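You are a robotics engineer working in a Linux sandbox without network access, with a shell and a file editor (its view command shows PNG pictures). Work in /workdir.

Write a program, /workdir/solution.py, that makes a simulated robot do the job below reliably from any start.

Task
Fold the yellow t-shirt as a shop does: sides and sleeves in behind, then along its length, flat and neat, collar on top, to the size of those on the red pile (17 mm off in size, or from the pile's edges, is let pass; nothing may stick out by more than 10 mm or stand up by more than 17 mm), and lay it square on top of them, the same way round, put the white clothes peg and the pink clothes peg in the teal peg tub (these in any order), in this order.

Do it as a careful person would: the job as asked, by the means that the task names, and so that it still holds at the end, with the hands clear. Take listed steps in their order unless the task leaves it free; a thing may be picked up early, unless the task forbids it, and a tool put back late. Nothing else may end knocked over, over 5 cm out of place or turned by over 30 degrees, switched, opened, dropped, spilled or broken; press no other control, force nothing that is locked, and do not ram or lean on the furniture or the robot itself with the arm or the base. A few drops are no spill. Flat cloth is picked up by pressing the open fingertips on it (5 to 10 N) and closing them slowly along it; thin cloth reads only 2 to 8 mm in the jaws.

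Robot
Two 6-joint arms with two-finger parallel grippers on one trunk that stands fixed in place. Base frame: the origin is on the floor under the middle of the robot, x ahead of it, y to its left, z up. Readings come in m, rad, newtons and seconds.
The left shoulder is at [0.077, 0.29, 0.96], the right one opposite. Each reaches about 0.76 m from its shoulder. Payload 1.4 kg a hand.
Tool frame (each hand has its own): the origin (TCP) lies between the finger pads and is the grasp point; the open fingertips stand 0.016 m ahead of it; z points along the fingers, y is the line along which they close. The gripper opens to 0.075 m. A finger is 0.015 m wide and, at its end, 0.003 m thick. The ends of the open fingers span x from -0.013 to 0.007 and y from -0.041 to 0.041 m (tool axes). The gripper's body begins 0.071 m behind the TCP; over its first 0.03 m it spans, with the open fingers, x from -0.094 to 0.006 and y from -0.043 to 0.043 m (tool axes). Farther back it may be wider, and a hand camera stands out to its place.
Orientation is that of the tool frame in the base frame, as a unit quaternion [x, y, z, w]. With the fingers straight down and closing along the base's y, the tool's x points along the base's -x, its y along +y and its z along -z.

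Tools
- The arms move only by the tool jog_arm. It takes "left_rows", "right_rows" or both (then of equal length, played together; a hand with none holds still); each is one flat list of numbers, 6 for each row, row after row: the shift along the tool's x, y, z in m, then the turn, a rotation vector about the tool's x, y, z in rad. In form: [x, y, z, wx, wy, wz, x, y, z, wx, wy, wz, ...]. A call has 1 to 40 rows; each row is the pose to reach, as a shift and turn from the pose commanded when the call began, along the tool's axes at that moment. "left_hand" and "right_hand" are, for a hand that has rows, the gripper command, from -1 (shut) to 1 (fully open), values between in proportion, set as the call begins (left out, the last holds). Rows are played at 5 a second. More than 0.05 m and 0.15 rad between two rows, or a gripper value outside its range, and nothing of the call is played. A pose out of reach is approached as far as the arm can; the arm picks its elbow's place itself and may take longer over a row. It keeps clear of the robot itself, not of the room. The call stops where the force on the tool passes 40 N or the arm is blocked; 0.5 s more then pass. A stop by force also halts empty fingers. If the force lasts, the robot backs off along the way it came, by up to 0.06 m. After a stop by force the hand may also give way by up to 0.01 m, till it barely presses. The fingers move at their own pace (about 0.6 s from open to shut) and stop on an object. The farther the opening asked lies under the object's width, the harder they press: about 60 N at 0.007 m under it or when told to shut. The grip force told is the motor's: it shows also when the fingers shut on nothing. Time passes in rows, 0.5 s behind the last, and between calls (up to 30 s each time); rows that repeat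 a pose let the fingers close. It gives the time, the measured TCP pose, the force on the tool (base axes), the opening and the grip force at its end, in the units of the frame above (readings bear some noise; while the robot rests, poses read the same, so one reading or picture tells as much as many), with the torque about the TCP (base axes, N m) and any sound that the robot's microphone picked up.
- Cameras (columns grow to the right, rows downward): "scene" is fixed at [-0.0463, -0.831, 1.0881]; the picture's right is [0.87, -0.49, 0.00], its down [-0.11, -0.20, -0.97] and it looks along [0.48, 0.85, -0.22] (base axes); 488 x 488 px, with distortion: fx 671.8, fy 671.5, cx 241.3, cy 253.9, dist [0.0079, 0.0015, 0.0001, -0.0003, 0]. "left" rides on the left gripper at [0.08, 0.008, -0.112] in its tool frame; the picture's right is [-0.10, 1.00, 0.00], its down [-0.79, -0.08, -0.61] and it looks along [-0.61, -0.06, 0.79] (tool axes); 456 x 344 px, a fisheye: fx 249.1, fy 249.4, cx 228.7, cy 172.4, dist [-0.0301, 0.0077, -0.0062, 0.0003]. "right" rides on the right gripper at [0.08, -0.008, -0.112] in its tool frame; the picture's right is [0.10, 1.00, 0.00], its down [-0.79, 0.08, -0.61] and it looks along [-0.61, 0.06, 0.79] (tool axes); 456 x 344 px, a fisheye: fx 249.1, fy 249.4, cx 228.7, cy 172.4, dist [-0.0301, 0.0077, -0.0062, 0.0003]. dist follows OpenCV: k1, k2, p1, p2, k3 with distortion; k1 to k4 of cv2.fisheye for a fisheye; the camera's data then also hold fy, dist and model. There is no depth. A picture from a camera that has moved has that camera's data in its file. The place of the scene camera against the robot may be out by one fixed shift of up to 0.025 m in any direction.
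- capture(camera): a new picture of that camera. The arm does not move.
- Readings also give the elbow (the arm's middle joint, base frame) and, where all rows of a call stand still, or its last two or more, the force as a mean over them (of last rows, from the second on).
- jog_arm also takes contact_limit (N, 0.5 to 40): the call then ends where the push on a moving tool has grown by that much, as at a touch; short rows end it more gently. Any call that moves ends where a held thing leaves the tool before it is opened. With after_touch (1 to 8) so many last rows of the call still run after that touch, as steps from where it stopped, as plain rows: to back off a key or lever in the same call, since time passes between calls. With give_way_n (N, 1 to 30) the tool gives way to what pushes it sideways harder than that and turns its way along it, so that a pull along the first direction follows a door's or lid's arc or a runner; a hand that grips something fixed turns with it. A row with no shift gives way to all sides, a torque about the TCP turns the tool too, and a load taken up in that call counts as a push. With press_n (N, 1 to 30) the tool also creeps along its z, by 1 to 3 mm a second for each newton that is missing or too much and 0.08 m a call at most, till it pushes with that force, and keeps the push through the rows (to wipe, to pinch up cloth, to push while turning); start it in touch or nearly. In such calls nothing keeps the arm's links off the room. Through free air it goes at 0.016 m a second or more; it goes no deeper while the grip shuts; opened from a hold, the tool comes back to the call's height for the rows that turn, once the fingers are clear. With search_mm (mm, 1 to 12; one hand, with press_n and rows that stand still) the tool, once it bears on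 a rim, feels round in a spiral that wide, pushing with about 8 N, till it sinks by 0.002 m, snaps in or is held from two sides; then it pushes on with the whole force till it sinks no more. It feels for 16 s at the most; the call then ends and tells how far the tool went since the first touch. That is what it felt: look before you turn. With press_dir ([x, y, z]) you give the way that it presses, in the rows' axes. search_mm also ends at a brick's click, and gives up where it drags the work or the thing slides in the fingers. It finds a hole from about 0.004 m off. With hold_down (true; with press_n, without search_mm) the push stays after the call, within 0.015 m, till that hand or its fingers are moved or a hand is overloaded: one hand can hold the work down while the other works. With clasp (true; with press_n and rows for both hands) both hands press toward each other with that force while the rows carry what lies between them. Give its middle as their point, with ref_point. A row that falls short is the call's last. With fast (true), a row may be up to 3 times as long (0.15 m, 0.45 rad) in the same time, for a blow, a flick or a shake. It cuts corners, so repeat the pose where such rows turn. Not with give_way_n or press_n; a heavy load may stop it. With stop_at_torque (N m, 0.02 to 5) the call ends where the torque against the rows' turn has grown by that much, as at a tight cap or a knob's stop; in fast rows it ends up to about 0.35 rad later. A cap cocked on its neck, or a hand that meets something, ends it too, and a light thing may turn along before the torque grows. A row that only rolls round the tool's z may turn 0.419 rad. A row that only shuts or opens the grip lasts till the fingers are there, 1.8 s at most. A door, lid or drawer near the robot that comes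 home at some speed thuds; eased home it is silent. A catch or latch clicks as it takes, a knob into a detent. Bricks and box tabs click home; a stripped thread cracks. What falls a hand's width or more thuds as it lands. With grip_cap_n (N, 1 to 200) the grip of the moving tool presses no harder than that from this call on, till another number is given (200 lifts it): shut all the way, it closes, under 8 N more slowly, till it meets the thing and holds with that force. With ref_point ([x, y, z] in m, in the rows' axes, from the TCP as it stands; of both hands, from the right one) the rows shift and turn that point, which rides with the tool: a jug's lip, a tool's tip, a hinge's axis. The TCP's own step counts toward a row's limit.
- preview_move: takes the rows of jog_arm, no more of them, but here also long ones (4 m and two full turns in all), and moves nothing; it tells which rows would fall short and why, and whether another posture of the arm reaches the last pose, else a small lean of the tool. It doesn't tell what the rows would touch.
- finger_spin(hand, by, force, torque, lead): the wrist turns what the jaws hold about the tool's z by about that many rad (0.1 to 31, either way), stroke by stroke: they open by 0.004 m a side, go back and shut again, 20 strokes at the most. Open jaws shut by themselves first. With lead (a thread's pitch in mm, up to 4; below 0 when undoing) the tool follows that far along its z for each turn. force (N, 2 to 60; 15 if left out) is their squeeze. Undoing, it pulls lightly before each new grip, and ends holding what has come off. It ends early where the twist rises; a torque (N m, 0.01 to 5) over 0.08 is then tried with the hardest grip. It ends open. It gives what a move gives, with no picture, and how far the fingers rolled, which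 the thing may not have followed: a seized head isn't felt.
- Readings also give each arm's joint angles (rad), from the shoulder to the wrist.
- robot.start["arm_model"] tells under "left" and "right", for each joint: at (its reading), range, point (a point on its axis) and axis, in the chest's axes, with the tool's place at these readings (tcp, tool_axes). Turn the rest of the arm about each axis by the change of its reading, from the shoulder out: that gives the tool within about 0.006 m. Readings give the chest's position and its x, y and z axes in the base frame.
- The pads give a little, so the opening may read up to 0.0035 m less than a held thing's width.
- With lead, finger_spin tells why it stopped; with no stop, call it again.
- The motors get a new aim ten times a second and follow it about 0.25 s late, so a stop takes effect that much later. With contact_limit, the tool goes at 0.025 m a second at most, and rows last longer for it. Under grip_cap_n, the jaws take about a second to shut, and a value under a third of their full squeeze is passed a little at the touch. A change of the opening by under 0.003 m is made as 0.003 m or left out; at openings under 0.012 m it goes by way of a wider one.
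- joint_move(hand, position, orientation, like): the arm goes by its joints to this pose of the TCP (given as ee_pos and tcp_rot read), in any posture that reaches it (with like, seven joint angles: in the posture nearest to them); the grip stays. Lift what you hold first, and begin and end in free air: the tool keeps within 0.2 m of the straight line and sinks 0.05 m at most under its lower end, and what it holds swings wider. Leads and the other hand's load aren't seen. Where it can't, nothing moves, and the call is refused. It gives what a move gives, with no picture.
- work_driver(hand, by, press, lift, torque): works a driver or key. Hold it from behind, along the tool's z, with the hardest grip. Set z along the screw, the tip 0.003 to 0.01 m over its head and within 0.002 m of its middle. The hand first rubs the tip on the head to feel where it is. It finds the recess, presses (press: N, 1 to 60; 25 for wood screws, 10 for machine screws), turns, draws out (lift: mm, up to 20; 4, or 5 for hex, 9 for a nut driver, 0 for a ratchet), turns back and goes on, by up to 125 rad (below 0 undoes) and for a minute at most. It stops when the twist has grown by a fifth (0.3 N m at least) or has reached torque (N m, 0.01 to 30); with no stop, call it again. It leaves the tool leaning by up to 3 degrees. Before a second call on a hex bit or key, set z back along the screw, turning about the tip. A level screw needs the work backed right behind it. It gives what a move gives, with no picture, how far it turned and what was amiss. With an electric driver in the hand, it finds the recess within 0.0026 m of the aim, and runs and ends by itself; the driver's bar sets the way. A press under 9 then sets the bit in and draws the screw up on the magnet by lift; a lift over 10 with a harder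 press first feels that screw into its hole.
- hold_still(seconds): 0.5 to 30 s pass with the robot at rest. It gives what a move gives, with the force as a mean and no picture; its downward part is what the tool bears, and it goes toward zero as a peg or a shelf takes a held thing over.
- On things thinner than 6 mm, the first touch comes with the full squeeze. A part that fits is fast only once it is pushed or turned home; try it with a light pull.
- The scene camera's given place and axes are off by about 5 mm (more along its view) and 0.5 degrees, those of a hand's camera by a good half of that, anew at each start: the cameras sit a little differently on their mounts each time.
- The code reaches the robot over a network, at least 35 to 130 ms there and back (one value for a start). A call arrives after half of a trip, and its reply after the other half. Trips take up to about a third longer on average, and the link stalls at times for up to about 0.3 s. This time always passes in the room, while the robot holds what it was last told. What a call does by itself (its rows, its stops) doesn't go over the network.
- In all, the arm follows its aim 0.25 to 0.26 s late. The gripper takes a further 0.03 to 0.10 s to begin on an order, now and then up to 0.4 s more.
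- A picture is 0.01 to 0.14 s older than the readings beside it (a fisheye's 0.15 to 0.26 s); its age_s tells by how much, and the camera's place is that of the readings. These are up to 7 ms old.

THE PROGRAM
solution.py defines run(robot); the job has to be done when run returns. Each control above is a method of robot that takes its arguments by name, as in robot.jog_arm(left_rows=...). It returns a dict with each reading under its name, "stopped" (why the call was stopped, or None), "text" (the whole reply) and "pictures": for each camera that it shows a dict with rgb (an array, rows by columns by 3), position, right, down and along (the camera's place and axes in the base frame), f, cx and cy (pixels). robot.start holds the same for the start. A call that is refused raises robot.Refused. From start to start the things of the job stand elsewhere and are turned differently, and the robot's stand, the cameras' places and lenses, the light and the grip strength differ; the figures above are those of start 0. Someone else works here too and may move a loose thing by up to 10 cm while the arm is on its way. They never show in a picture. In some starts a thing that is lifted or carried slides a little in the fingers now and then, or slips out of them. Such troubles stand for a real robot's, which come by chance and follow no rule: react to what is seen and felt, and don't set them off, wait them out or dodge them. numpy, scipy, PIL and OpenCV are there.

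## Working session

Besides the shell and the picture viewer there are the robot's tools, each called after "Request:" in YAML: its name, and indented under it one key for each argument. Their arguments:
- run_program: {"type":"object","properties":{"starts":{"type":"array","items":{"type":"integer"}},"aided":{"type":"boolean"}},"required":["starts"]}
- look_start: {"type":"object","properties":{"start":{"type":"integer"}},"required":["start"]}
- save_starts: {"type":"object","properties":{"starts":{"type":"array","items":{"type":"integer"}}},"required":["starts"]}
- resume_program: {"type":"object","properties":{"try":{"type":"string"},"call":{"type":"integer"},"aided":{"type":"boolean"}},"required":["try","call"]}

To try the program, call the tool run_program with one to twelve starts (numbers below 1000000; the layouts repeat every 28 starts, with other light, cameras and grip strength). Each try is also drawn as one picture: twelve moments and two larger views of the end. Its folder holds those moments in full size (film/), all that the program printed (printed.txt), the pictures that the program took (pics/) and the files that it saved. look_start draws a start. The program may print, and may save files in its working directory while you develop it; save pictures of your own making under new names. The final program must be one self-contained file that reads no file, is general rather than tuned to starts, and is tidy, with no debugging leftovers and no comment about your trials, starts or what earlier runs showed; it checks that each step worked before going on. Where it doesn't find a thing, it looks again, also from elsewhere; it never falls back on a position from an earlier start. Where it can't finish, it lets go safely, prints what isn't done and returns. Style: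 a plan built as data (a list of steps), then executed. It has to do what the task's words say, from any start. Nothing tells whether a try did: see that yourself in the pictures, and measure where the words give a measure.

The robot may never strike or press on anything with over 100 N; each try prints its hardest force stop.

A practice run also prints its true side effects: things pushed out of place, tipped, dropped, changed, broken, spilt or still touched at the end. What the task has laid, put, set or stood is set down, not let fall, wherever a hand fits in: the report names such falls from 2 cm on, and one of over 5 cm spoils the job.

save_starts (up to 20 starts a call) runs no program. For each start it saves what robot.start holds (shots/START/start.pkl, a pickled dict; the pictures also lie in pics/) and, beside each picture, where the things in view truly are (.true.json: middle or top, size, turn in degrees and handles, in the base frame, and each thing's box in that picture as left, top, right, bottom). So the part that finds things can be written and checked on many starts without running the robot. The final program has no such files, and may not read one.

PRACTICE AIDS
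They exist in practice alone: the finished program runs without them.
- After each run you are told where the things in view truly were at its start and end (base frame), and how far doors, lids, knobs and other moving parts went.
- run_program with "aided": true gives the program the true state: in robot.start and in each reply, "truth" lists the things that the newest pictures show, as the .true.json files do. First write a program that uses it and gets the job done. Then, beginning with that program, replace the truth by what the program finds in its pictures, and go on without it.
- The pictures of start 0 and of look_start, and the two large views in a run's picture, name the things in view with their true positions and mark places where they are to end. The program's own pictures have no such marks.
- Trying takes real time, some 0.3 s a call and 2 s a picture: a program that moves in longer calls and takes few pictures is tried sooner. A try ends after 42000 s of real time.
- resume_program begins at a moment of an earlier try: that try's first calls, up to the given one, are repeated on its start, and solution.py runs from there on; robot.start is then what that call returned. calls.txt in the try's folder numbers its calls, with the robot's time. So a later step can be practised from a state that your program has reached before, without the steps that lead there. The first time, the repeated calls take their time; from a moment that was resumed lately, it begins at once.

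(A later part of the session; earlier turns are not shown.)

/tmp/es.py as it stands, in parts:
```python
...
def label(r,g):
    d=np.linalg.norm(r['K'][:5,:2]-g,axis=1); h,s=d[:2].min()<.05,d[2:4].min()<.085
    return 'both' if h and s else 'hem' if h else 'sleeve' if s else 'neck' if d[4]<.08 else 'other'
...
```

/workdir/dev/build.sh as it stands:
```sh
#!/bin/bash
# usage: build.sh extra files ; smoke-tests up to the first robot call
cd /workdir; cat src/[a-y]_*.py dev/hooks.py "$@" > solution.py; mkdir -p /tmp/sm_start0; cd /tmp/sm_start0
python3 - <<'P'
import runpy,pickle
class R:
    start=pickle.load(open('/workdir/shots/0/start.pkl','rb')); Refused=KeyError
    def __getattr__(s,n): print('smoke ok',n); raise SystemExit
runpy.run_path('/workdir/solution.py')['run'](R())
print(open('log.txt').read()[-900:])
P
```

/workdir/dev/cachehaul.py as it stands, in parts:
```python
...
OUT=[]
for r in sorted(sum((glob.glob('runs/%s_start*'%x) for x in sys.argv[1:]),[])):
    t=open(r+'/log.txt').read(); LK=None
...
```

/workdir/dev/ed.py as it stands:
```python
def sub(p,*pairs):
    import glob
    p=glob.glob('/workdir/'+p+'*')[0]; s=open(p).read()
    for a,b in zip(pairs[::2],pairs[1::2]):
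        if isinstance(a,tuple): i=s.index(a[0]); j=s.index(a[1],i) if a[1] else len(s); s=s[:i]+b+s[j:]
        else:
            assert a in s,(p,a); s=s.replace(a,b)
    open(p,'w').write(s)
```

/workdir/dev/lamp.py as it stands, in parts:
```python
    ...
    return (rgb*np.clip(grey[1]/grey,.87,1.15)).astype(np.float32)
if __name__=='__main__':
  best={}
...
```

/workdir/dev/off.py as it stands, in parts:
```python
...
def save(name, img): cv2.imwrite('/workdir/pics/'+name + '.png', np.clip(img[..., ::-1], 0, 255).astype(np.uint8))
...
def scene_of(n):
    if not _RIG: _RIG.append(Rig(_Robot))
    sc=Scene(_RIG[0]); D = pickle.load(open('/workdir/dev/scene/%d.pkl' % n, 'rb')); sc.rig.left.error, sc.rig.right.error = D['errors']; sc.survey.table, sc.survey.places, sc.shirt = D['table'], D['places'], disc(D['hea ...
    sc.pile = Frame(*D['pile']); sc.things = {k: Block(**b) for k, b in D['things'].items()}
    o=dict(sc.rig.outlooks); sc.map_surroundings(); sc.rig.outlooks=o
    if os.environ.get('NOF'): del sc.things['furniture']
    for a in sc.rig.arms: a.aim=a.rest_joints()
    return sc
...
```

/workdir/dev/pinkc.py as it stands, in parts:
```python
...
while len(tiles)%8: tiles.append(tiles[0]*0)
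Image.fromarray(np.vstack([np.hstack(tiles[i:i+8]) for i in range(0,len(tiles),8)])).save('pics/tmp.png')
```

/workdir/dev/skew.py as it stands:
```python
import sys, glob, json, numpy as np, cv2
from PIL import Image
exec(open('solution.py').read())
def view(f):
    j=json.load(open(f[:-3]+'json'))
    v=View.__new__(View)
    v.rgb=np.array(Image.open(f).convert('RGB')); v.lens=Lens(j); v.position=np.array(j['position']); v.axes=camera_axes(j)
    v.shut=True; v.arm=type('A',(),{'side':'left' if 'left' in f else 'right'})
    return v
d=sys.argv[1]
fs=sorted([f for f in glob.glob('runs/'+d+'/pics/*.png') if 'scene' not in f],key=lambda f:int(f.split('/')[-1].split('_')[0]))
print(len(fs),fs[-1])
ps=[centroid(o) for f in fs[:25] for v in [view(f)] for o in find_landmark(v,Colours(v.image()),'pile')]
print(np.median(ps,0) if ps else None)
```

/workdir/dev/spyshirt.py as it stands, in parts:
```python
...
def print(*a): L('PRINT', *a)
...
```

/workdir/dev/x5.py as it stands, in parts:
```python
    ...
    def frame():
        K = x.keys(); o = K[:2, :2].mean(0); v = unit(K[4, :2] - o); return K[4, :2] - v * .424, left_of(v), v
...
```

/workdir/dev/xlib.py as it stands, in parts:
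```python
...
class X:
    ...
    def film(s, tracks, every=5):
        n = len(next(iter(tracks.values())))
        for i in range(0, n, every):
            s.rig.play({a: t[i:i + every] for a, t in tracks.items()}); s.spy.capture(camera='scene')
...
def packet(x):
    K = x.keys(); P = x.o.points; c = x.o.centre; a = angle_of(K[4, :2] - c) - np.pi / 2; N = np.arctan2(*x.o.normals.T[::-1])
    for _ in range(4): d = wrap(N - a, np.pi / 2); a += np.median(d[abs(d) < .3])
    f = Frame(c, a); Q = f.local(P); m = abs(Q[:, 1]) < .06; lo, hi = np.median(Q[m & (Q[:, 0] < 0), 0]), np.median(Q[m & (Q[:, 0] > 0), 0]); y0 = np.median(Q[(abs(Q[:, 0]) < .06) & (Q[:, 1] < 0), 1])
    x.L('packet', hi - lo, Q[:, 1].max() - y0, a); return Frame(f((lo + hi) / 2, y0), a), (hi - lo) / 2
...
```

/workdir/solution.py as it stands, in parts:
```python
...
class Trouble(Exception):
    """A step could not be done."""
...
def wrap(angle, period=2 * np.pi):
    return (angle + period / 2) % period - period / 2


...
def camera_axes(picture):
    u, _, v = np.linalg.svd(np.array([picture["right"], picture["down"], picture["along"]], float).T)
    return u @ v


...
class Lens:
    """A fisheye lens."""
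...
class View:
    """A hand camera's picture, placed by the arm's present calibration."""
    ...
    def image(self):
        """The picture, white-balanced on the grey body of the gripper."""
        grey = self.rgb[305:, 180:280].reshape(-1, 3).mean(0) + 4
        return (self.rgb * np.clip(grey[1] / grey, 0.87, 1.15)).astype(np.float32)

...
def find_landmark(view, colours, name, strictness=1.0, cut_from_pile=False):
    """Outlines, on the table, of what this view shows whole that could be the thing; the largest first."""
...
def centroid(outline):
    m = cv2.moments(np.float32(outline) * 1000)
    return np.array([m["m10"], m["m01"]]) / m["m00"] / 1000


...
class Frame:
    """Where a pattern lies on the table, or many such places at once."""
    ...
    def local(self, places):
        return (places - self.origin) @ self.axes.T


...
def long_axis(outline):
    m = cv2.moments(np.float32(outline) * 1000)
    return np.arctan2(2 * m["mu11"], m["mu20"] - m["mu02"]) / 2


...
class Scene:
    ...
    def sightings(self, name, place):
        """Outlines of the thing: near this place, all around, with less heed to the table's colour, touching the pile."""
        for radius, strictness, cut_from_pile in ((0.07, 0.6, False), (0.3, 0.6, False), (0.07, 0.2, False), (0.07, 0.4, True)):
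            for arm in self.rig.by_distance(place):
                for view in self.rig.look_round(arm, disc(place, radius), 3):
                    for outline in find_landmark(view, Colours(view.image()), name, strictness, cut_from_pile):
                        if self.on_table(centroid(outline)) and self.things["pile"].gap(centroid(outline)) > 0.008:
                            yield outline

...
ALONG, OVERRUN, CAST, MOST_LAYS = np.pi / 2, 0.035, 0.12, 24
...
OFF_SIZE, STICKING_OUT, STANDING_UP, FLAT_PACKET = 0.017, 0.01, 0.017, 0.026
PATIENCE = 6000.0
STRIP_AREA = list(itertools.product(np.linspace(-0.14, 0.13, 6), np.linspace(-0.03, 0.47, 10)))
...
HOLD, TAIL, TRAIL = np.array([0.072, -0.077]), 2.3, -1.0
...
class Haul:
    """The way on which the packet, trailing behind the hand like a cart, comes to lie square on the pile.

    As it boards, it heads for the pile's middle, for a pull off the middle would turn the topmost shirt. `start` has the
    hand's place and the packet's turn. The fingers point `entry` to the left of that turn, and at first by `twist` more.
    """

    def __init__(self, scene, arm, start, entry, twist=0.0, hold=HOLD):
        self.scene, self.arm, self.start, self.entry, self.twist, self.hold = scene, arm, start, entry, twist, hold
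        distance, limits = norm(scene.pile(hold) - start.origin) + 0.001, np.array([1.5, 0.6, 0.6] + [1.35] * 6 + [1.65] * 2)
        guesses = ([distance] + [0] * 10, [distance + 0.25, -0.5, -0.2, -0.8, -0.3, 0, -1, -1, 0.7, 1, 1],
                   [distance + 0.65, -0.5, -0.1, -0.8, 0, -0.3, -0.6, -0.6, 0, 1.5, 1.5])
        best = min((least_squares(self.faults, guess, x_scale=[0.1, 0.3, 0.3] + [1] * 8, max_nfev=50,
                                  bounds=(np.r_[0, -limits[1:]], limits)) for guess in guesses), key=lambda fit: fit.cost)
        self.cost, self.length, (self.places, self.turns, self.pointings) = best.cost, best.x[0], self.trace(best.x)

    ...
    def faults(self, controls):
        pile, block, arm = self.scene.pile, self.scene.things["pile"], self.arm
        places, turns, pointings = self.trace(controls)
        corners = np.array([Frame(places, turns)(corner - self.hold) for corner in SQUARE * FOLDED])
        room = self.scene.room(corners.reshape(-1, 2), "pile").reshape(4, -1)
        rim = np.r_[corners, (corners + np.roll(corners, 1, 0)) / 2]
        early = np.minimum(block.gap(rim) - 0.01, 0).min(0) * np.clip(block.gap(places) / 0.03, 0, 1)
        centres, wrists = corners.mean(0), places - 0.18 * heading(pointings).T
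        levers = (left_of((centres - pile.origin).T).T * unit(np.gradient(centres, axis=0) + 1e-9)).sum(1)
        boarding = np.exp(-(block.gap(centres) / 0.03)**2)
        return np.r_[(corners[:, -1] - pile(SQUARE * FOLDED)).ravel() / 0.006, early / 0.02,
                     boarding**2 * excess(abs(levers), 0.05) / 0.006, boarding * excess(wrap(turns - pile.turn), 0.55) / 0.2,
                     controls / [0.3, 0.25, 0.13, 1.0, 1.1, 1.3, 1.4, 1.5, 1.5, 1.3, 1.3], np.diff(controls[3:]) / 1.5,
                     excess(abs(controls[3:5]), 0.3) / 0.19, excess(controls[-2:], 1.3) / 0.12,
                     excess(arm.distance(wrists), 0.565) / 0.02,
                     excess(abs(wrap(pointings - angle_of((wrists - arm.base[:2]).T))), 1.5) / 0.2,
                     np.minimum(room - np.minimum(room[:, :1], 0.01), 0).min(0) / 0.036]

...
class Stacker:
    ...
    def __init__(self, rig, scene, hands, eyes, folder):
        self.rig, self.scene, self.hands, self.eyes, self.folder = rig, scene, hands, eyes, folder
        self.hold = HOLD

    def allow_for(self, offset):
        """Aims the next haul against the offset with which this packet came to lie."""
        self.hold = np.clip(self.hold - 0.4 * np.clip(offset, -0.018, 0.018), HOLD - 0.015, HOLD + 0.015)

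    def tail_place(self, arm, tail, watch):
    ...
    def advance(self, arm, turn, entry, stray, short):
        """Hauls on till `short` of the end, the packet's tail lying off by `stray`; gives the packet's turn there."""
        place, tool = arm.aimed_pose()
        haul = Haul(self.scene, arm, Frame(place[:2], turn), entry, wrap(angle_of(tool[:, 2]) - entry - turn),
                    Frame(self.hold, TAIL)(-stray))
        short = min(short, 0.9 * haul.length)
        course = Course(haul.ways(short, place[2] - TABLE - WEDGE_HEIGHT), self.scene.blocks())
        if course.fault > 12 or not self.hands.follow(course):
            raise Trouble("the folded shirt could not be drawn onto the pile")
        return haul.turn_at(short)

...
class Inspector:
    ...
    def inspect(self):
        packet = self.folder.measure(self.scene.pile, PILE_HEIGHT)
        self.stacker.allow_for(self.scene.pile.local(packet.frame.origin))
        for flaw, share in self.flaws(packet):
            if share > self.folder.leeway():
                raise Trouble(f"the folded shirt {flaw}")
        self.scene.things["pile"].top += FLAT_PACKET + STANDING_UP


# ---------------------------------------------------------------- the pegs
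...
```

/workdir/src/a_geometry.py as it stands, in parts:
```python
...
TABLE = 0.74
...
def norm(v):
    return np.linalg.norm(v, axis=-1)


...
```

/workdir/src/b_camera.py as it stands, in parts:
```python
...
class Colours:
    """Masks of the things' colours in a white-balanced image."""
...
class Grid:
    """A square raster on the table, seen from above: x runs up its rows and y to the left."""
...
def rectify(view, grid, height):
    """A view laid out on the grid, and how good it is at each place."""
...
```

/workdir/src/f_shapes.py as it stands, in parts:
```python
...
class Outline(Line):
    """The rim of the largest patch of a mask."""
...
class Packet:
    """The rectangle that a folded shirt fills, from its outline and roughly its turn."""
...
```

View /workdir/runs/070_start408/film.png

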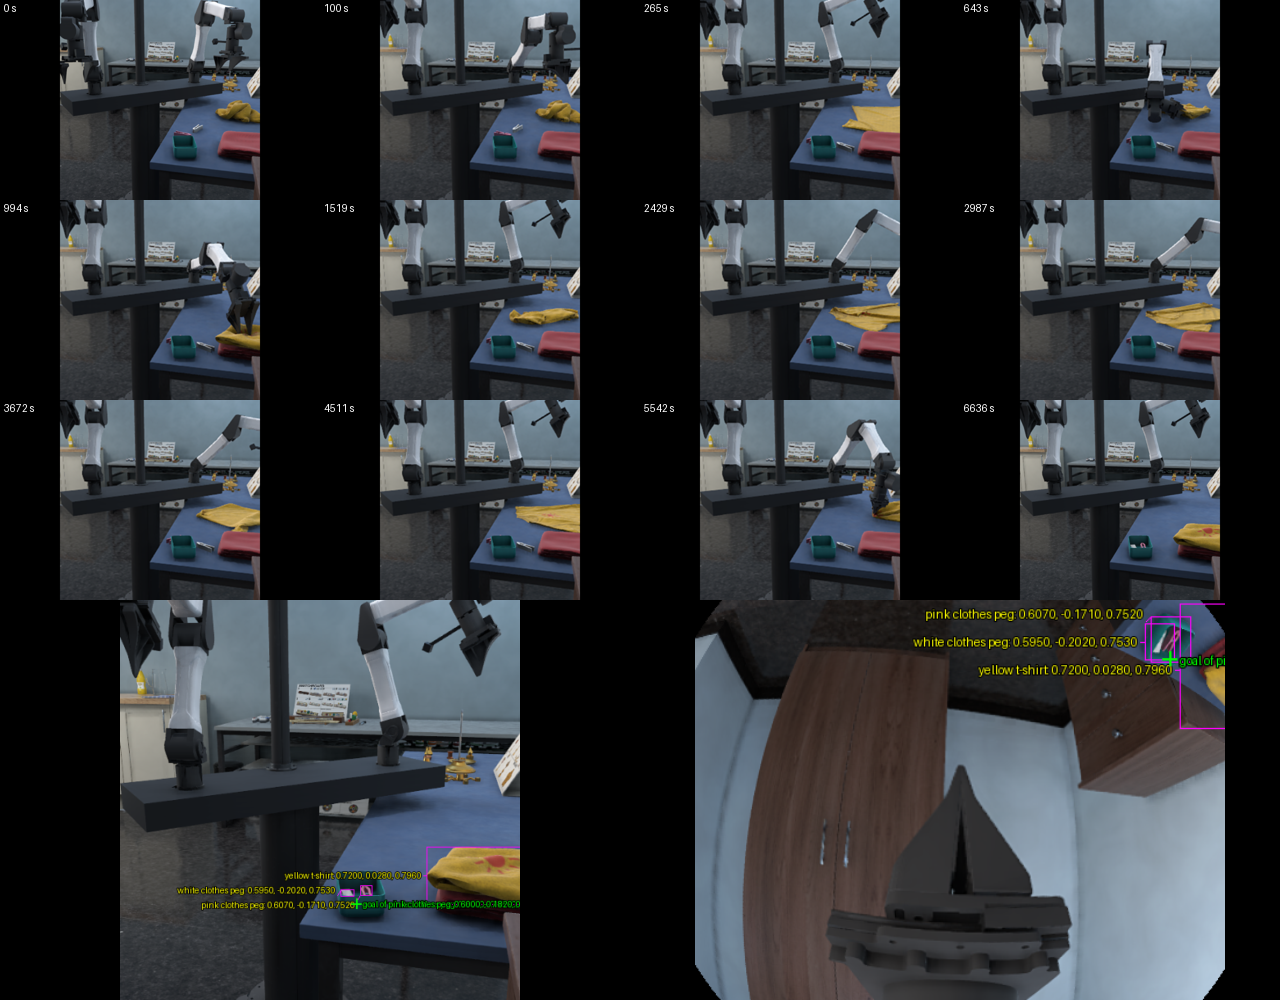

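```bash
cd /workdir && cat >> dev/skew.py <<'EOF'
c=np.median(ps,0); g=Grid(c,0.2,0.002); tiles=[]
for f in fs:
    v=view(f)
    if v.position[2]-TABLE<0.22 or norm(v.position[:2]-c)>0.3: continue
    im,q=rectify(v,g,0.055)
    if (q>0)[50:150,50:150].mean()<0.97: continue
    col=Colours(im); y=ndimage.binary_fill_holes(col.shirt|col.print)
    kind='y' if y[70:130,70:130].mean()>.9 else 'r' if col.things['pile'][70:130,70:130].mean()>.9 else None
    if not kind: continue
    m=y if kind=='y' else col.things['pile']
    lab=ndimage.label(ndimage.binary_opening(m,iterations=2))[0]; m=lab==lab[100,100]
    try:
        p=Packet(Outline(m,g),float(sys.argv[2]))
    except Exception as e: continue
    n=f.split('/')[-1][:-4]
    if kind=='y':
        im=np.uint8(im.clip(0,255)).copy(); cv2.putText(im,n[:6]+' %.1f'%np.degrees(p.frame.turn),(2,14),0,.5,(255,255,255),1); tiles.append(im)
    print(n[:6],kind,'%.1f'%np.degrees(p.frame.turn),end=' | ')
while len(tiles)%9: tiles.append(tiles[0]*0)
Image.fromarray(np.vstack([np.hstack(tiles[i:i+9]) for i in range(0,len(tiles),9)])).save('pics/tmp.png')
EOF
python3 dev/skew.py 070_start408 -1.0
```

```text
740 runs/070_start408/pics/3642_right.png
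[0.74670438 0.02238905]
088_ri r -51.6 | 106_le r -46.3 | 428_le r -46.3 | 430_le r -46.2 | 447_ri y -52.5 | 455_le y -54.2 | 602_le r -46.1 | 604_le r -46.5 | 621_ri y -54.6 | 629_le y -58.5 | 811_le r -45.9 | 827_ri y -51.4 | 835_le y -55.2 | 1049_l r -46.2 | 1051_l r -46.0 | 1068_r y -48.8 | 1076_l y -53.4 | 1253_l r -46.4 | 1255_l r -46.0 | 1271_r y -52.3 | 1279_l y -55.8 | 1474_l r -46.2 | 1476_l r -46.0 | 1493_r y -51.9 | 1501_l y -57.1 | 1746_l r -46.4 | 1748_l r -46.0 | 1764_r y -52.8 | 1772_l y -55.4 | 1917_l r -46.0 | 1919_l r -46.4 | 1935_r y -50.9 | 1943_l y -52.9 | 2363_l r -46.3 | 2379_r y -47.8 | 2388_l y -51.6 | 2614_l r -46.2 | 2616_l r -46.1 | 2633_r y -50.6 | 2641_l y -57.0 | 2814_l r -46.1 | 2816_l r -46.0 | 2832_r y -54.2 | 2840_l y -57.5 | 3016_l r -45.9 | 3018_l r -46.1 | 3034_r y -48.4 | 3042_l y -52.9 | 3250_l r -45.9 | 3266_r y -52.5 | 3274_l y -59.2 | 3568_l r -46.0 | 3570_l r -45.9 | 3586_r y -49.2 | 3594_l y -50.2 | 3606_r y -54.5 | 
```

View /workdir/pics/tmp.png

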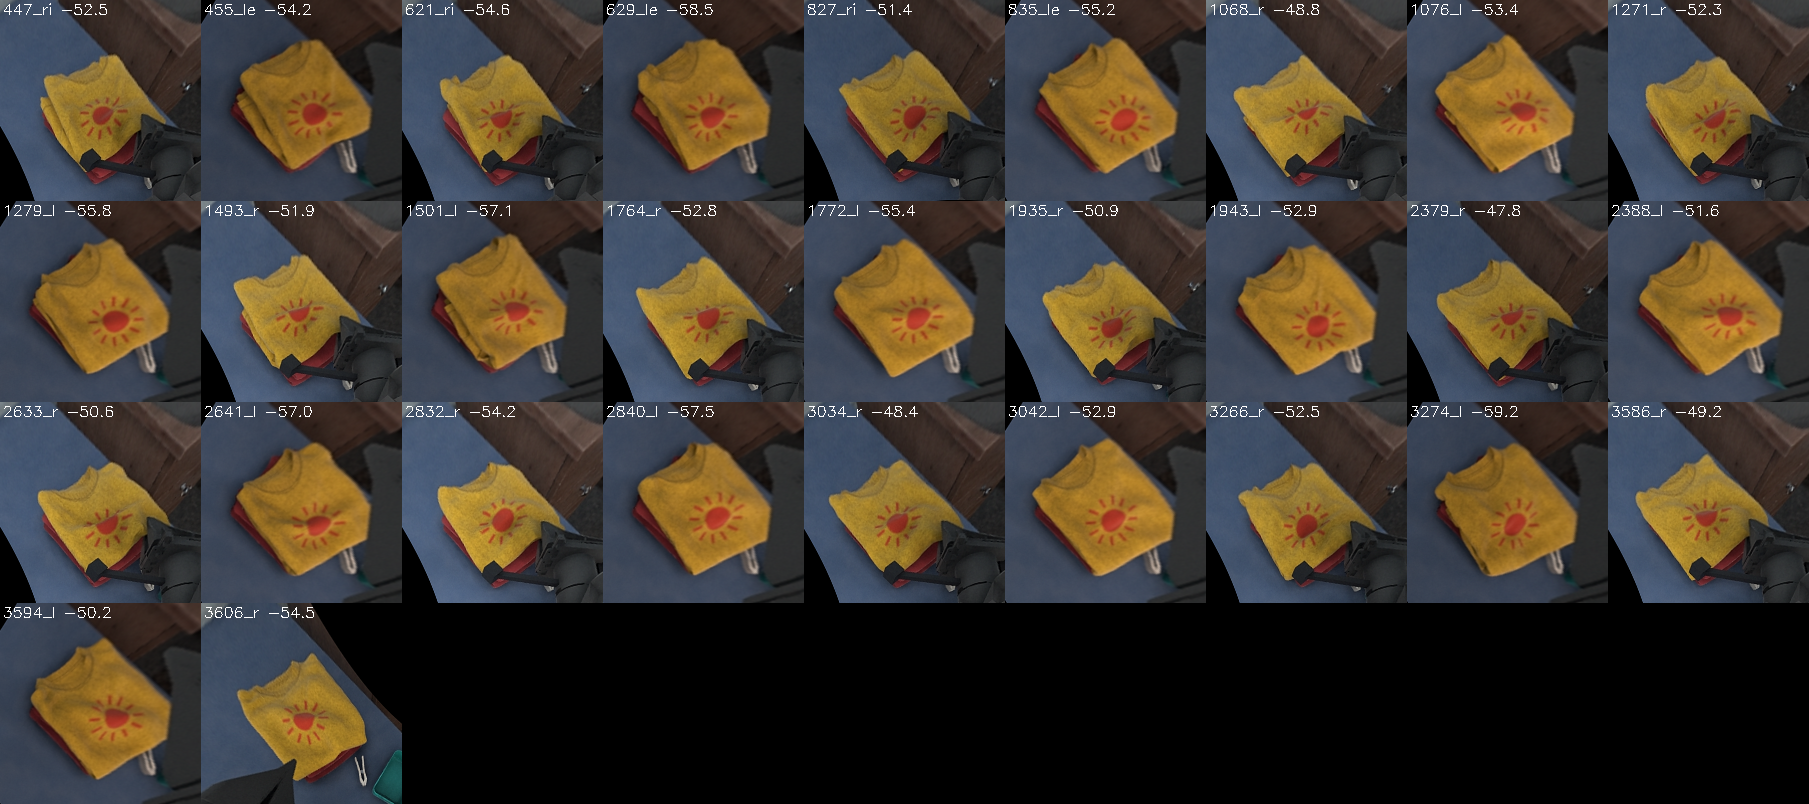

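```bash
cd /workdir && python3 - <<'EOF'
exec(open('dev/ed.py').read())
sub('src/l','''and at first by `twist` more.
''','''and at first by `twist` more.
    The packet is aimed by the turn `lead` to the left of the pile's.
''','''twist=0.0, hold=HOLD):
''','''twist=0.0, hold=HOLD, lead=0.0):
''','''        distance, limits = norm(scene.pile(hold) - start.origin)''','''        self.goal = Frame(scene.pile.origin, scene.pile.turn + lead)
        distance, limits = norm(self.goal(hold) - start.origin)''',
'''pile, block, arm = self.scene.pile, self.scene.things["pile"], self.arm''','''pile, block, arm = self.goal, self.scene.things["pile"], self.arm''',
'''        self.hold = HOLD

    def allow_for(self, offset):
        """Aims the next haul against the offset with which this packet came to lie."""
        self.hold = np.clip(self.hold - 0.4 * np.clip(offset, -0.018, 0.018), HOLD - 0.015, HOLD + 0.015)
''','''        self.hold, self.lead = HOLD, 0.0

    def allow_for(self, packet):
        """Aims the next haul against the offset and the skew with which this packet came to lie."""
        offset, skew = self.scene.pile.local(packet.frame.origin), wrap(packet.frame.turn - self.scene.pile.turn)
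        self.hold = np.clip(self.hold - 0.4 * np.clip(offset, -0.018, 0.018), HOLD - 0.015, HOLD + 0.015)
        self.lead = np.clip(self.lead - 0.6 * (np.clip(skew, -0.17, 0.17) - np.clip(skew, -0.04, 0.04)), -0.15, 0.15)
''','''Frame(self.hold, TAIL)(-stray))''','''Frame(self.hold, TAIL)(-stray), self.lead)''',
'''self.stacker.allow_for(self.scene.pile.local(packet.frame.origin))''','''self.stacker.allow_for(packet)''',
'''                raise Trouble(f"the folded shirt {flaw}")
''','''                raise Trouble(f"the folded shirt {flaw}")
            if share > 1:
                print(f"Let pass for lack of time: the folded shirt {flaw}")
''')
sub('src/k','PATIENCE = 6000.0','PATIENCE = 5400.0')
sub('src/g','''for radius, strictness, cut_from_pile in (''','''for radius, strictness, cut in (''','strictness, cut_from_pile):','strictness, cut):')
EOF
grep -n "allow_for\|Haul(" dev/spy*.py dev/dry.py | cut -c1-160; bash dev/build.sh dev/spyon.py dev/spyshirt.py; timeout 200 python3 dev/dry.py 143 3 | tail -3; cat src/[a-y]_*.py > solution.py; awk 'length>130' solution.py | wc -l; python3 -m pyflakes solution.py 2>&1 | head -3
```

```text
smoke ok joint_move
[27|0|c2] STEP put the pink peg in the tub
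[27|0|c2] PRINT Done.

0
python3.13: No module named pyflakes
```

```bash
cd /workdir && grep -n 'print(\|open(\|pickle\|truth\|imwrite\|layout\|trial' solution.py | cut -c1-150; sed -n 1,22p solution.py; cat > /tmp/t.py <<'EOF'
exec(open('dev/off.py').read())
import json
from PIL import Image
def view(f):
    j=json.load(open(f[:-3]+'json'))
    v=View.__new__(View)
    v.rgb=np.array(Image.open(f).convert('RGB')); v.lens=Lens(j); v.position=np.array(j['position']); v.axes=camera_axes(j)
    v.shut=True; v.arm=type('A',(),{'side':'left' if 'left' in f else 'right'})
    return v
for n in ('186_right','188_right','190_right','193_left'):
    v=view('runs/072_start330/pics/%s.png'%n)
    print(n,[[ (centroid(o).round(3),round(long_axis(o),2)) for o in find_landmark(v,Colours(v.image()),'pink peg',.4,c)] for c in (False,True)])
ns=[int(f.split('/')[-1][:-4]) for f in glob.glob('dev/scene/*.pkl')]
for n in [n for n in ns if n%28 in (16,20)][:3]:
    sc=scene_of(n); t=Frame(sc.pile.origin,sc.survey.table[0])
    start=Frame(t(-0.1,0.3),sc.pile.turn+0.6)
    print(n,[(round(wrap(h.turns[-1]-sc.pile.turn),3),round(h.cost,1)) for l in (0,.1,-.1) for h in [Haul(sc,sc.rig.right,start,ALONG,0.0,HOLD,l)]])
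EOF
python3 /tmp/t.py
```

```text
949:                trial = q - solveh_banded(bands.reshape(width + 1, -1), slope.ravel(), lower=True).reshape(q.shape)
950:                gain = cost - cost_of(trial)
953:                    q, cost = trial, cost - gain
2078:                print(f"Let pass for lack of time: the folded shirt {flaw}")
2270:            print(f"{step.name}: {trouble}")
2285:    print("Not done: " + ", ".join(left_undone) if left_undone else "Done.")
"""Spreads, folds and stacks a t-shirt, then puts two clothes pegs into their tub."""

import collections
import copy
import itertools

import cv2
import numpy as np
from scipy import ndimage
from scipy.linalg import solveh_banded
from scipy.optimize import least_squares
from scipy.spatial import cKDTree
from scipy.spatial.transform import Rotation

cv2.setNumThreads(1)


class Trouble(Exception):
    """A step could not be done."""


class Miss(Trouble):
186_right [[], [(array([ 0.451, -0.065]), np.float64(0.01))]]
188_right [[], [(array([ 0.449, -0.057]), np.float64(0.02))]]
190_right [[], [(array([ 0.444, -0.057]), np.float64(0.02))]]
193_left [[], [(array([ 0.45 , -0.065]), np.float64(0.01))]]
20 [(np.float64(0.004), np.float64(4.8)), (np.float64(0.103), np.float64(3.9)), (np.float64(-0.097), np.float64(5.7))]
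128 [(np.float64(0.03), np.float64(52.5)), (np.float64(0.13), np.float64(44.5)), (np.float64(-0.079), np.float64(58.0))]
184 [(np.float64(0.033), np.float64(51.7)), (np.float64(0.13), np.float64(43.6)), (np.float64(-0.08), np.float64(57.1))]
```

```bash
cd /workdir && cat src/[a-y]_*.py > solution.py && cp -r src old/src073 && python3 -c "import runpy; print('run' in runpy.run_path('solution.py'))" && tail -8 solution.py
```

```text
True


def run(robot):
    rig = Rig(robot)
    left_undone = execute(make_plan(rig), rig)
    for arm in rig.arms:
        rig.rest(arm)
    print("Not done: " + ", ".join(left_undone) if left_undone else "Done.")
```

Request:
run_program:
  starts: [412,413,414,415,416,417,418,419,420,421,422,423]

```text
start 412: the program ran to its end; ended at 709 s after 425 calls; force stops 0; side effects: none; picture: runs/073_start412/film.png
truly, at the start (base frame, m): yellow t-shirt middle [0.534, 0.133, 0.766], its own corners (two of the hem, then the upper outer ends) [[0.553, 0.13, 0.741], [0.506, 0.179, 0.741], [0.477, 0.209, 0.745], [0.615, 0.076, 0.741]], the middle of its top edge [0.507, 0.245, 0.741], 24% lying open; white clothes peg middle [0.283, -0.176, 0.748], turned 86.0 degrees; teal peg tub top [0.327, -0.292, 0.744], turned 103.0 degrees; pink clothes peg middle [0.372, -0.088, 0.748], turned -104.0 degrees; teal peg tub middle [0.327, -0.292, 0.76], turned 103.0 degrees; folded red t-shirt middle [0.58, -0.114, 0.771], turned -61.0 degrees; folded red t-shirt middle [0.576, -0.116, 0.75], turned -64.0 degrees
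truly, at the end (base frame, m): yellow t-shirt middle [0.562, -0.115, 0.795], its own corners (two of the hem, then the upper outer ends) [[0.612, -0.047, 0.79], [0.601, -0.072, 0.791], [0.563, -0.079, 0.791], [0.639, -0.135, 0.801]], the middle of its top edge [0.656, -0.045, 0.783], 28% lying open; white clothes peg middle [0.314, -0.293, 0.752], turned 105.0 degrees; teal peg tub top [0.327, -0.292, 0.744], turned 103.0 degrees; pink clothes peg middle [0.333, -0.288, 0.752], turned -76.0 degrees; teal peg tub middle [0.327, -0.292, 0.76], turned 103.0 degrees
truly, parts that move: top dark chest of drawers dark drawer slides from 0 (shut) to 313 (open) mm: 0 at the start, 0 to 0 on the way, 0 at the end
Done.

start 413: the program ran to its end; ended at 890 s after 517 calls; force stops 0; side effects: none; picture: runs/073_start413/film.png
truly, at the start (base frame, m): yellow t-shirt middle [0.456, 0.114, 0.766], its own corners (two of the hem, then the upper outer ends) [[0.471, 0.102, 0.741], [0.458, 0.168, 0.741], [0.45, 0.209, 0.745], [0.494, 0.023, 0.741]], the middle of its top edge [0.495, 0.223, 0.741], 24% lying open; white clothes peg middle [0.365, -0.126, 0.748], turned -116.0 degrees; teal peg tub top [0.35, -0.314, 0.744], turned -94.0 degrees; pink clothes peg middle [0.339, -0.209, 0.748], turned 16.0 degrees; teal peg tub middle [0.35, -0.314, 0.76], turned -94.0 degrees; folded red t-shirt middle [0.566, -0.133, 0.771], turned -61.0 degrees; folded red t-shirt middle [0.563, -0.135, 0.75], turned -63.0 degrees
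truly, at the end (base frame, m): yellow t-shirt middle [0.55, -0.132, 0.794], its own corners (two of the hem, then the upper outer ends) [[0.599, -0.069, 0.785], [0.615, -0.109, 0.79], [0.544, -0.122, 0.788], [0.624, -0.132, 0.799]], the middle of its top edge [0.658, -0.08, 0.783], 29% lying open; white clothes peg middle [0.358, -0.314, 0.752], turned -95.0 degrees; teal peg tub top [0.35, -0.314, 0.744], turned -94.0 degrees; pink clothes peg middle [0.334, -0.309, 0.753], turned -94.0 degrees; teal peg tub middle [0.35, -0.314, 0.76], turned -94.0 degrees
truly, parts that move: top dark chest of drawers dark drawer slides from 0 (shut) to 313 (open) mm: 0 at the start, 0 to 0 on the way, 0 at the end
see that it lies neat on the pile: the folded shirt has a part that sticks out
Done.

start 414: the program ran to its end; ended at 2191 s after 1261 calls; force stops 0; side effects: none; picture: runs/073_start414/film.png
truly, at the start (base frame, m): yellow t-shirt middle [0.589, 0.332, 0.766], its own corners (two of the hem, then the upper outer ends) [[0.606, 0.325, 0.741], [0.575, 0.384, 0.741], [0.554, 0.421, 0.745], [0.652, 0.256, 0.741]], the middle of its top edge [0.593, 0.447, 0.741], 24% lying open; white clothes peg middle [0.379, 0.014, 0.748], turned 8.0 degrees; teal peg tub top [0.386, -0.145, 0.744], turned -107.0 degrees; pink clothes peg middle [0.491, 0.056, 0.748], turned 32.0 degrees; teal peg tub middle [0.386, -0.145, 0.76], turned -107.0 degrees
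truly, at the end (base frame, m): yellow t-shirt middle [0.598, -0.111, 0.795], its own corners (two of the hem, then the upper outer ends) [[0.671, -0.054, 0.788], [0.656, -0.088, 0.79], [0.606, -0.102, 0.798], [0.637, -0.179, 0.788]], the middle of its top edge [0.721, -0.124, 0.783], 28% lying open; white clothes peg middle [0.391, -0.172, 0.752], turned -98.0 degrees; teal peg tub top [0.382, -0.166, 0.744], turned -109.0 degrees; pink clothes peg middle [0.365, -0.162, 0.752], turned -102.0 degrees
truly, parts that move: top dark chest of drawers dark drawer slides from 0 (shut) to 313 (open) mm: 0 at the start, 0 to 0 on the way, 0 at the end
see that it lies neat on the pile: the folded shirt is not of the pile's size
see that it lies neat on the pile: the folded shirt is not of the pile's size
see that it lies neat on the pile: the folded shirt has a part that stands up
fold in the first side: the first side is not folded neatly
see that it lies neat on the pile: the folded shirt lies askew
Done.

start 415: the program ran to its end; ended at 840 s after 487 calls; force stops 0; side effects: none; picture: runs/073_start415/film.png
truly, at the start (base frame, m): yellow t-shirt middle [0.576, 0.036, 0.766], its own corners (two of the hem, then the upper outer ends) [[0.595, 0.036, 0.741], [0.544, 0.079, 0.741], [0.511, 0.105, 0.745], [0.663, -0.011, 0.741]], the middle of its top edge [0.537, 0.144, 0.741], 24% lying open; white clothes peg middle [0.392, -0.195, 0.748], turned -123.0 degrees; teal peg tub top [0.46, -0.412, 0.744], turned -92.0 degrees; pink clothes peg middle [0.342, -0.341, 0.748], turned -23.0 degrees; teal peg tub middle [0.46, -0.412, 0.76], turned -92.0 degrees; folded red t-shirt middle [0.618, -0.213, 0.771], turned -82.0 degrees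; folded red t-shirt middle [0.618, -0.204, 0.75], turned -84.0 degrees
truly, at the end (base frame, m): yellow t-shirt middle [0.6, -0.212, 0.795], its own corners (two of the hem, then the upper outer ends) [[0.668, -0.176, 0.788], [0.67, -0.2, 0.79], [0.579, -0.191, 0.787], [0.658, -0.25, 0.802]], the middle of its top edge [0.716, -0.231, 0.783], 28% lying open; white clothes peg middle [0.469, -0.415, 0.752], turned 90.0 degrees; teal peg tub top [0.46, -0.412, 0.744], turned -92.0 degrees; pink clothes peg middle [0.443, -0.414, 0.753], turned -99.0 degrees; brass oil cup middle [0.37, 0.575, 0.758], turned 180.0 degrees; teal peg tub middle [0.46, -0.412, 0.76], turned -92.0 degrees; brass oil cup middle [0.37, 0.647, 0.758], turned 180.0 degrees
truly, parts that move: top dark chest of drawers dark drawer slides from 0 (shut) to 313 (open) mm: 0 at the start, 0 to 0 on the way, 0 at the end
see that it lies neat on the pile: the folded shirt lies off the pile's edges
Done.

start 416: the program ran to its end; ended at 672 s after 420 calls; force stops 0; side effects: none; picture: runs/073_start416/film.png
truly, at the start (base frame, m): yellow t-shirt middle [0.603, 0.07, 0.766], its own corners (two of the hem, then the upper outer ends) [[0.622, 0.071, 0.741], [0.568, 0.11, 0.741], [0.533, 0.134, 0.745], [0.693, 0.029, 0.741]], the middle of its top edge [0.556, 0.175, 0.741], 24% lying open; white clothes peg middle [0.494, -0.101, 0.748], turned -68.0 degrees; teal peg tub top [0.454, -0.288, 0.744], turned -66.0 degrees; pink clothes peg middle [0.418, -0.145, 0.748], turned 150.0 degrees; teal peg tub middle [0.454, -0.288, 0.76], turned -66.0 degrees; folded red t-shirt middle [0.678, -0.182, 0.771], turned -100.0 degrees; folded red t-shirt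 middle [0.676, -0.183, 0.75], turned -103.0 degrees
truly, at the end (base frame, m): yellow t-shirt middle [0.672, -0.183, 0.795], its own corners (two of the hem, then the upper outer ends) [[0.732, -0.15, 0.788], [0.721, -0.188, 0.796], [0.665, -0.183, 0.79], [0.727, -0.228, 0.8]], the middle of its top edge [0.797, -0.198, 0.771], 30% lying open; white clothes peg middle [0.442, -0.294, 0.752], turned -66.0 degrees; teal peg tub top [0.454, -0.288, 0.744], turned -66.0 degrees; pink clothes peg middle [0.465, -0.286, 0.752], turned 115.0 degrees; brass oil cup middle [0.42, 0.625, 0.758], turned 180.0 degrees; teal peg tub middle [0.454, -0.288, 0.76], turned -66.0 degrees
truly, parts that move: top dark chest of drawers dark drawer slides from 0 (shut) to 313 (open) mm: 0 at the start, 0 to 0 on the way, 0 at the end
Done.

start 417: the program ran to its end; ended at 562 s after 348 calls; force stops 0; side effects: none; picture: runs/073_start417/film.png
truly, at the start (base frame, m): yellow t-shirt middle [0.54, 0.303, 0.766], its own corners (two of the hem, then the upper outer ends) [[0.555, 0.291, 0.741], [0.54, 0.356, 0.741], [0.529, 0.397, 0.745], [0.582, 0.213, 0.741]], the middle of its top edge [0.573, 0.413, 0.741], 24% lying open; white clothes peg middle [0.323, 0.061, 0.748], turned 61.0 degrees; teal peg tub top [0.387, -0.203, 0.744], turned -97.0 degrees; pink clothes peg middle [0.355, -0.1, 0.748], turned 172.0 degrees; teal peg tub middle [0.387, -0.203, 0.76], turned -97.0 degrees; folded red t-shirt middle [0.592, -0.079, 0.771], turned -84.0 degrees; folded red t-shirt middle [0.593, -0.072, 0.75], turned -87.0 degrees
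truly, at the end (base frame, m): yellow t-shirt middle [0.583, -0.079, 0.795], its own corners (two of the hem, then the upper outer ends) [[0.649, -0.051, 0.796], [0.639, -0.068, 0.796], [0.575, -0.072, 0.794], [0.648, -0.123, 0.801]], the middle of its top edge [0.702, -0.075, 0.783], 28% lying open; white clothes peg middle [0.4, -0.201, 0.752], turned 84.0 degrees; teal peg tub top [0.39, -0.202, 0.744], turned -98.0 degrees; pink clothes peg middle [0.376, -0.195, 0.753], turned 92.0 degrees
truly, parts that move: top dark chest of drawers dark drawer slides from 0 (shut) to 313 (open) mm: 0 at the start, 0 to 0 on the way, 0 at the end
Done.

start 418: the program ran to its end; ended at 1332 s after 769 calls; force stops 0; side effects: none; picture: runs/073_start418/film.png
truly, at the start (base frame, m): yellow t-shirt middle [0.621, 0.062, 0.766], its own corners (two of the hem, then the upper outer ends) [[0.64, 0.064, 0.741], [0.585, 0.101, 0.741], [0.55, 0.125, 0.745], [0.712, 0.024, 0.741]], the middle of its top edge [0.572, 0.166, 0.741], 24% lying open; white clothes peg middle [0.368, -0.093, 0.748], turned 87.0 degrees; teal peg tub top [0.43, -0.31, 0.744], turned -90.0 degrees; pink clothes peg middle [0.438, -0.194, 0.748], turned -164.0 degrees; teal peg tub middle [0.43, -0.31, 0.76], turned -90.0 degrees; folded red t-shirt middle [0.644, -0.289, 0.771], turned -78.0 degrees; folded red t-shirt middle [0.644, -0.28, 0.75], turned -81.0 degrees
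truly, at the end (base frame, m): yellow t-shirt middle [0.621, -0.287, 0.795], its own corners (two of the hem, then the upper outer ends) [[0.665, -0.247, 0.789], [0.642, -0.274, 0.791], [0.607, -0.317, 0.794], [0.714, -0.296, 0.793]], the middle of its top edge [0.748, -0.262, 0.783], 30% lying open; white clothes peg middle [0.41, -0.304, 0.752], turned 85.0 degrees; teal peg tub top [0.429, -0.31, 0.744], turned -90.0 degrees; pink clothes peg middle [0.441, -0.307, 0.752], turned 90.0 degrees; teal peg tub middle [0.429, -0.31, 0.76], turned -90.0 degrees
fold in the first side: the first side is not folded neatly
see that it lies neat on the pile: the folded shirt is not of the pile's size
see that it lies neat on the pile: the folded shirt has a part that stands up
Done.

start 419: the program ran to its end; ended at 1206 s after 679 calls; force stops 0; side effects: none; picture: runs/073_start419/film.png
truly, at the start (base frame, m): yellow t-shirt middle [0.592, 0.094, 0.766], its own corners (two of the hem, then the upper outer ends) [[0.611, 0.096, 0.741], [0.556, 0.134, 0.741], [0.521, 0.157, 0.745], [0.683, 0.055, 0.741]], the middle of its top edge [0.544, 0.199, 0.741], 24% lying open; white clothes peg middle [0.368, -0.167, 0.748], turned 38.0 degrees; teal peg tub top [0.343, -0.402, 0.744], turned -68.0 degrees; pink clothes peg middle [0.337, -0.264, 0.748], turned -7.0 degrees; teal peg tub middle [0.343, -0.402, 0.76], turned -68.0 degrees; folded red t-shirt middle [0.577, -0.311, 0.771], turned -59.0 degrees; folded red t-shirt middle [0.573, -0.312, 0.75], turned -62.0 degrees
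truly, at the end (base frame, m): yellow t-shirt middle [0.564, -0.32, 0.795], its own corners (two of the hem, then the upper outer ends) [[0.588, -0.242, 0.789], [0.613, -0.285, 0.791], [0.548, -0.32, 0.794], [0.647, -0.337, 0.799]], the middle of its top edge [0.683, -0.268, 0.783], 30% lying open; white clothes peg middle [0.326, -0.402, 0.752], turned 110.0 degrees; teal peg tub top [0.34, -0.403, 0.744], turned -68.0 degrees; pink clothes peg middle [0.351, -0.404, 0.752], turned -68.0 degrees; teal peg tub middle [0.34, -0.403, 0.76], turned -68.0 degrees; brass oil cup middle [0.37, 0.575, 0.758], turned 180.0 degrees; brass oil cup middle [0.37, 0.647, 0.758], turned 180.0 degrees
see that it lies neat on the pile: the folded shirt is not of the pile's size
fold in the first side: the first side is not folded neatly
Done.

start 420: the program ran to its end; ended at 2918 s after 1558 calls; force stops 0; side effects: none; picture: runs/073_start420/film.png
truly, at the start (base frame, m): yellow t-shirt middle [0.548, 0.274, 0.766], its own corners (two of the hem, then the upper outer ends) [[0.567, 0.274, 0.741], [0.516, 0.317, 0.741], [0.483, 0.344, 0.745], [0.635, 0.227, 0.741]], the middle of its top edge [0.51, 0.383, 0.741], 24% lying open; white clothes peg middle [0.462, 0.08, 0.748], turned -107.0 degrees; teal peg tub top [0.381, -0.232, 0.744], turned -80.0 degrees; pink clothes peg middle [0.395, -0.083, 0.748], turned -3.0 degrees; teal peg tub middle [0.381, -0.232, 0.76], turned -80.0 degrees; folded red t-shirt middle [0.592, -0.113, 0.771], turned -83.0 degrees; folded red t-shirt middle [0.592, -0.105, 0.75], turned -85.0 degrees
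truly, at the end (base frame, m): yellow t-shirt middle [0.583, -0.12, 0.795], its own corners (two of the hem, then the upper outer ends) [[0.649, -0.065, 0.789], [0.621, -0.098, 0.8], [0.556, -0.136, 0.791], [0.641, -0.145, 0.805]], the middle of its top edge [0.702, -0.11, 0.783], 28% lying open; white clothes peg middle [0.371, -0.238, 0.752], turned 97.0 degrees; teal peg tub top [0.38, -0.233, 0.744], turned -80.0 degrees; pink clothes peg middle [0.391, -0.232, 0.752], turned 99.0 degrees; teal peg tub middle [0.38, -0.233, 0.76], turned -80.0 degrees
truly, parts that move: top dark chest of drawers dark drawer slides from 0 (shut) to 313 (open) mm: 0 at the start, 0 to 0 on the way, 0 at the end
fold in the first side: the first side is not folded neatly
see that it lies neat on the pile: the folded shirt is not of the pile's size
fold in the second sleeve: the second side is not folded neatly
spread the shirt: the shirt could not be spread out
fold in the first side: the first side is not folded neatly
Done.

start 421: the program ran to its end; ended at 588 s after 360 calls; force stops 0; side effects: none; picture: runs/073_start421/film.png
truly, at the start (base frame, m): yellow t-shirt middle [0.54, 0.334, 0.766], its own corners (two of the hem, then the upper outer ends) [[0.558, 0.327, 0.741], [0.524, 0.385, 0.741], [0.503, 0.421, 0.745], [0.606, 0.26, 0.741]], the middle of its top edge [0.541, 0.449, 0.741], 24% lying open; white clothes peg middle [0.339, 0.044, 0.748], turned 112.0 degrees; teal peg tub top [0.341, -0.218, 0.744], turned -83.0 degrees; pink clothes peg middle [0.394, -0.064, 0.748], turned 43.0 degrees; teal peg tub middle [0.341, -0.218, 0.76], turned -83.0 degrees
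truly, at the end (base frame, m): yellow t-shirt middle [0.61, -0.098, 0.794], its own corners (two of the hem, then the upper outer ends) [[0.676, -0.095, 0.789], [0.658, -0.116, 0.791], [0.645, -0.077, 0.79], [0.664, -0.158, 0.795]], the middle of its top edge [0.725, -0.129, 0.768], 28% lying open; white clothes peg middle [0.319, -0.218, 0.752], turned 92.0 degrees; teal peg tub top [0.34, -0.218, 0.744], turned -83.0 degrees; pink clothes peg middle [0.351, -0.226, 0.752], turned -82.0 degrees; teal peg tub middle [0.34, -0.218, 0.76], turned -83.0 degrees
truly, parts that move: top dark chest of drawers dark drawer slides from 0 (shut) to 313 (open) mm: 0 at the start, 0 to 0 on the way, 0 at the end
Done.

start 422: the program ran to its end; ended at 1281 s after 744 calls; force stops 0; side effects: none; picture: runs/073_start422/film.png
truly, at the start (base frame, m): yellow t-shirt middle [0.373, 0.488, 0.766], its own corners (two of the hem, then the upper outer ends) [[0.387, 0.5, 0.741], [0.321, 0.497, 0.741], [0.279, 0.494, 0.745], [0.469, 0.513, 0.741]], the middle of its top edge [0.271, 0.54, 0.741], 24% lying open; white clothes peg middle [0.396, 0.236, 0.748], turned -72.0 degrees; teal peg tub top [0.566, -0.006, 0.744], turned -62.0 degrees; pink clothes peg middle [0.519, 0.107, 0.748], turned -178.0 degrees
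truly, at the end (base frame, m): yellow t-shirt middle [0.7, 0.211, 0.795], its own corners (two of the hem, then the upper outer ends) [[0.726, 0.285, 0.786], [0.751, 0.226, 0.791], [0.69, 0.221, 0.786], [0.775, 0.241, 0.791]], the middle of its top edge [0.807, 0.275, 0.783], 30% lying open; white clothes peg middle [0.553, -0.027, 0.752], turned -73.0 degrees; teal peg tub top [0.562, -0.018, 0.744], turned -63.0 degrees; pink clothes peg middle [0.58, -0.015, 0.753], turned -70.0 degrees
see that it lies neat on the pile: the folded shirt is not of the pile's size
Done.

start 423: the program ran to its end; ended at 1424 s after 826 calls; force stops 0; side effects: none; picture: runs/073_start423/film.png
truly, at the start (base frame, m): yellow t-shirt middle [0.596, 0.038, 0.766], its own corners (two of the hem, then the upper outer ends) [[0.612, 0.028, 0.741], [0.588, 0.091, 0.741], [0.572, 0.13, 0.745], [0.649, -0.045, 0.741]], the middle of its top edge [0.614, 0.151, 0.741], 24% lying open; white clothes peg middle [0.333, -0.132, 0.748], turned 33.0 degrees; teal peg tub top [0.374, -0.352, 0.744], turned -104.0 degrees; pink clothes peg middle [0.379, -0.244, 0.748], turned 145.0 degrees; teal peg tub middle [0.374, -0.352, 0.76], turned -104.0 degrees; folded red t-shirt middle [0.599, -0.29, 0.771], turned -81.0 degrees; folded red t-shirt middle [0.598, -0.281, 0.75], turned -84.0 degrees
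truly, at the end (base frame, m): yellow t-shirt middle [0.582, -0.292, 0.794], its own corners (two of the hem, then the upper outer ends) [[0.635, -0.248, 0.794], [0.633, -0.28, 0.796], [0.577, -0.266, 0.787], [0.663, -0.326, 0.798]], the middle of its top edge [0.712, -0.281, 0.782], 31% lying open; white clothes peg middle [0.385, -0.348, 0.753], turned 76.0 degrees; teal peg tub top [0.375, -0.352, 0.744], turned -104.0 degrees; pink clothes peg middle [0.363, -0.35, 0.752], turned -102.0 degrees; brass oil cup middle [0.37, 0.575, 0.758], turned 180.0 degrees; teal peg tub middle [0.375, -0.352, 0.76], turned -104.0 degrees; brass oil cup middle [0.37, 0.647, 0.758], turned 180.0 degrees
truly, parts that move: top dark chest of drawers dark drawer slides from 0 (shut) to 313 (open) mm: 0 at the start, 0 to 0 on the way, 0 at the end
see that it lies neat on the pile: the folded shirt has a part that stands up
see that it lies neat on the pile: the folded shirt is not of the pile's size
see that it lies neat on the pile: the folded shirt has a part that sticks out
Done.
```

```bash
cd /workdir && ls runs/073_start412/film && cat > dev/ends.py <<'EOF'
import sys, glob, json, numpy as np, cv2
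from PIL import Image
exec(open('solution.py').read())
def view(f):
    j=json.load(open(f[:-3]+'json'))
    v=View.__new__(View)
    v.rgb=np.array(Image.open(f).convert('RGB')); v.lens=Lens(j); v.position=np.array(j['position']); v.axes=camera_axes(j)
    v.shut=True; v.arm=type('A',(),{'side':'left' if 'left' in f else 'right'}); v.f=f
    return v
def pics(d): return sorted([f for f in glob.glob(d+'/pics/*.png') if 'scene' not in f],key=lambda f:int(f.split('/')[-1].split('_')[0]))
if __name__=='__main__':
    tiles=[]
    for d in sorted(glob.glob('runs/%s_start*'%sys.argv[1])):
        im=np.array(Image.open(d+'/film.png').convert('RGB'))[600:,120:520]
        im=cv2.resize(im[170:,130:],(459,391),interpolation=cv2.INTER_CUBIC); cv2.putText(im,d[-3:],(4,24),0,.8,(255,255,0),2); tiles.append(im)
    Image.fromarray(np.vstack([np.hstack(tiles[i:i+4]) for i in range(0,len(tiles),4)])).save('pics/tmp.png')
EOF
python3 dev/ends.py 073
```

```text
00_0s.png
01_24s.png
02_63s.png
03_86s.png
04_115s.png
05_167s.png
06_216s.png
07_308s.png
08_382s.png
09_474s.png
10_657s.png
11_709s.png
```

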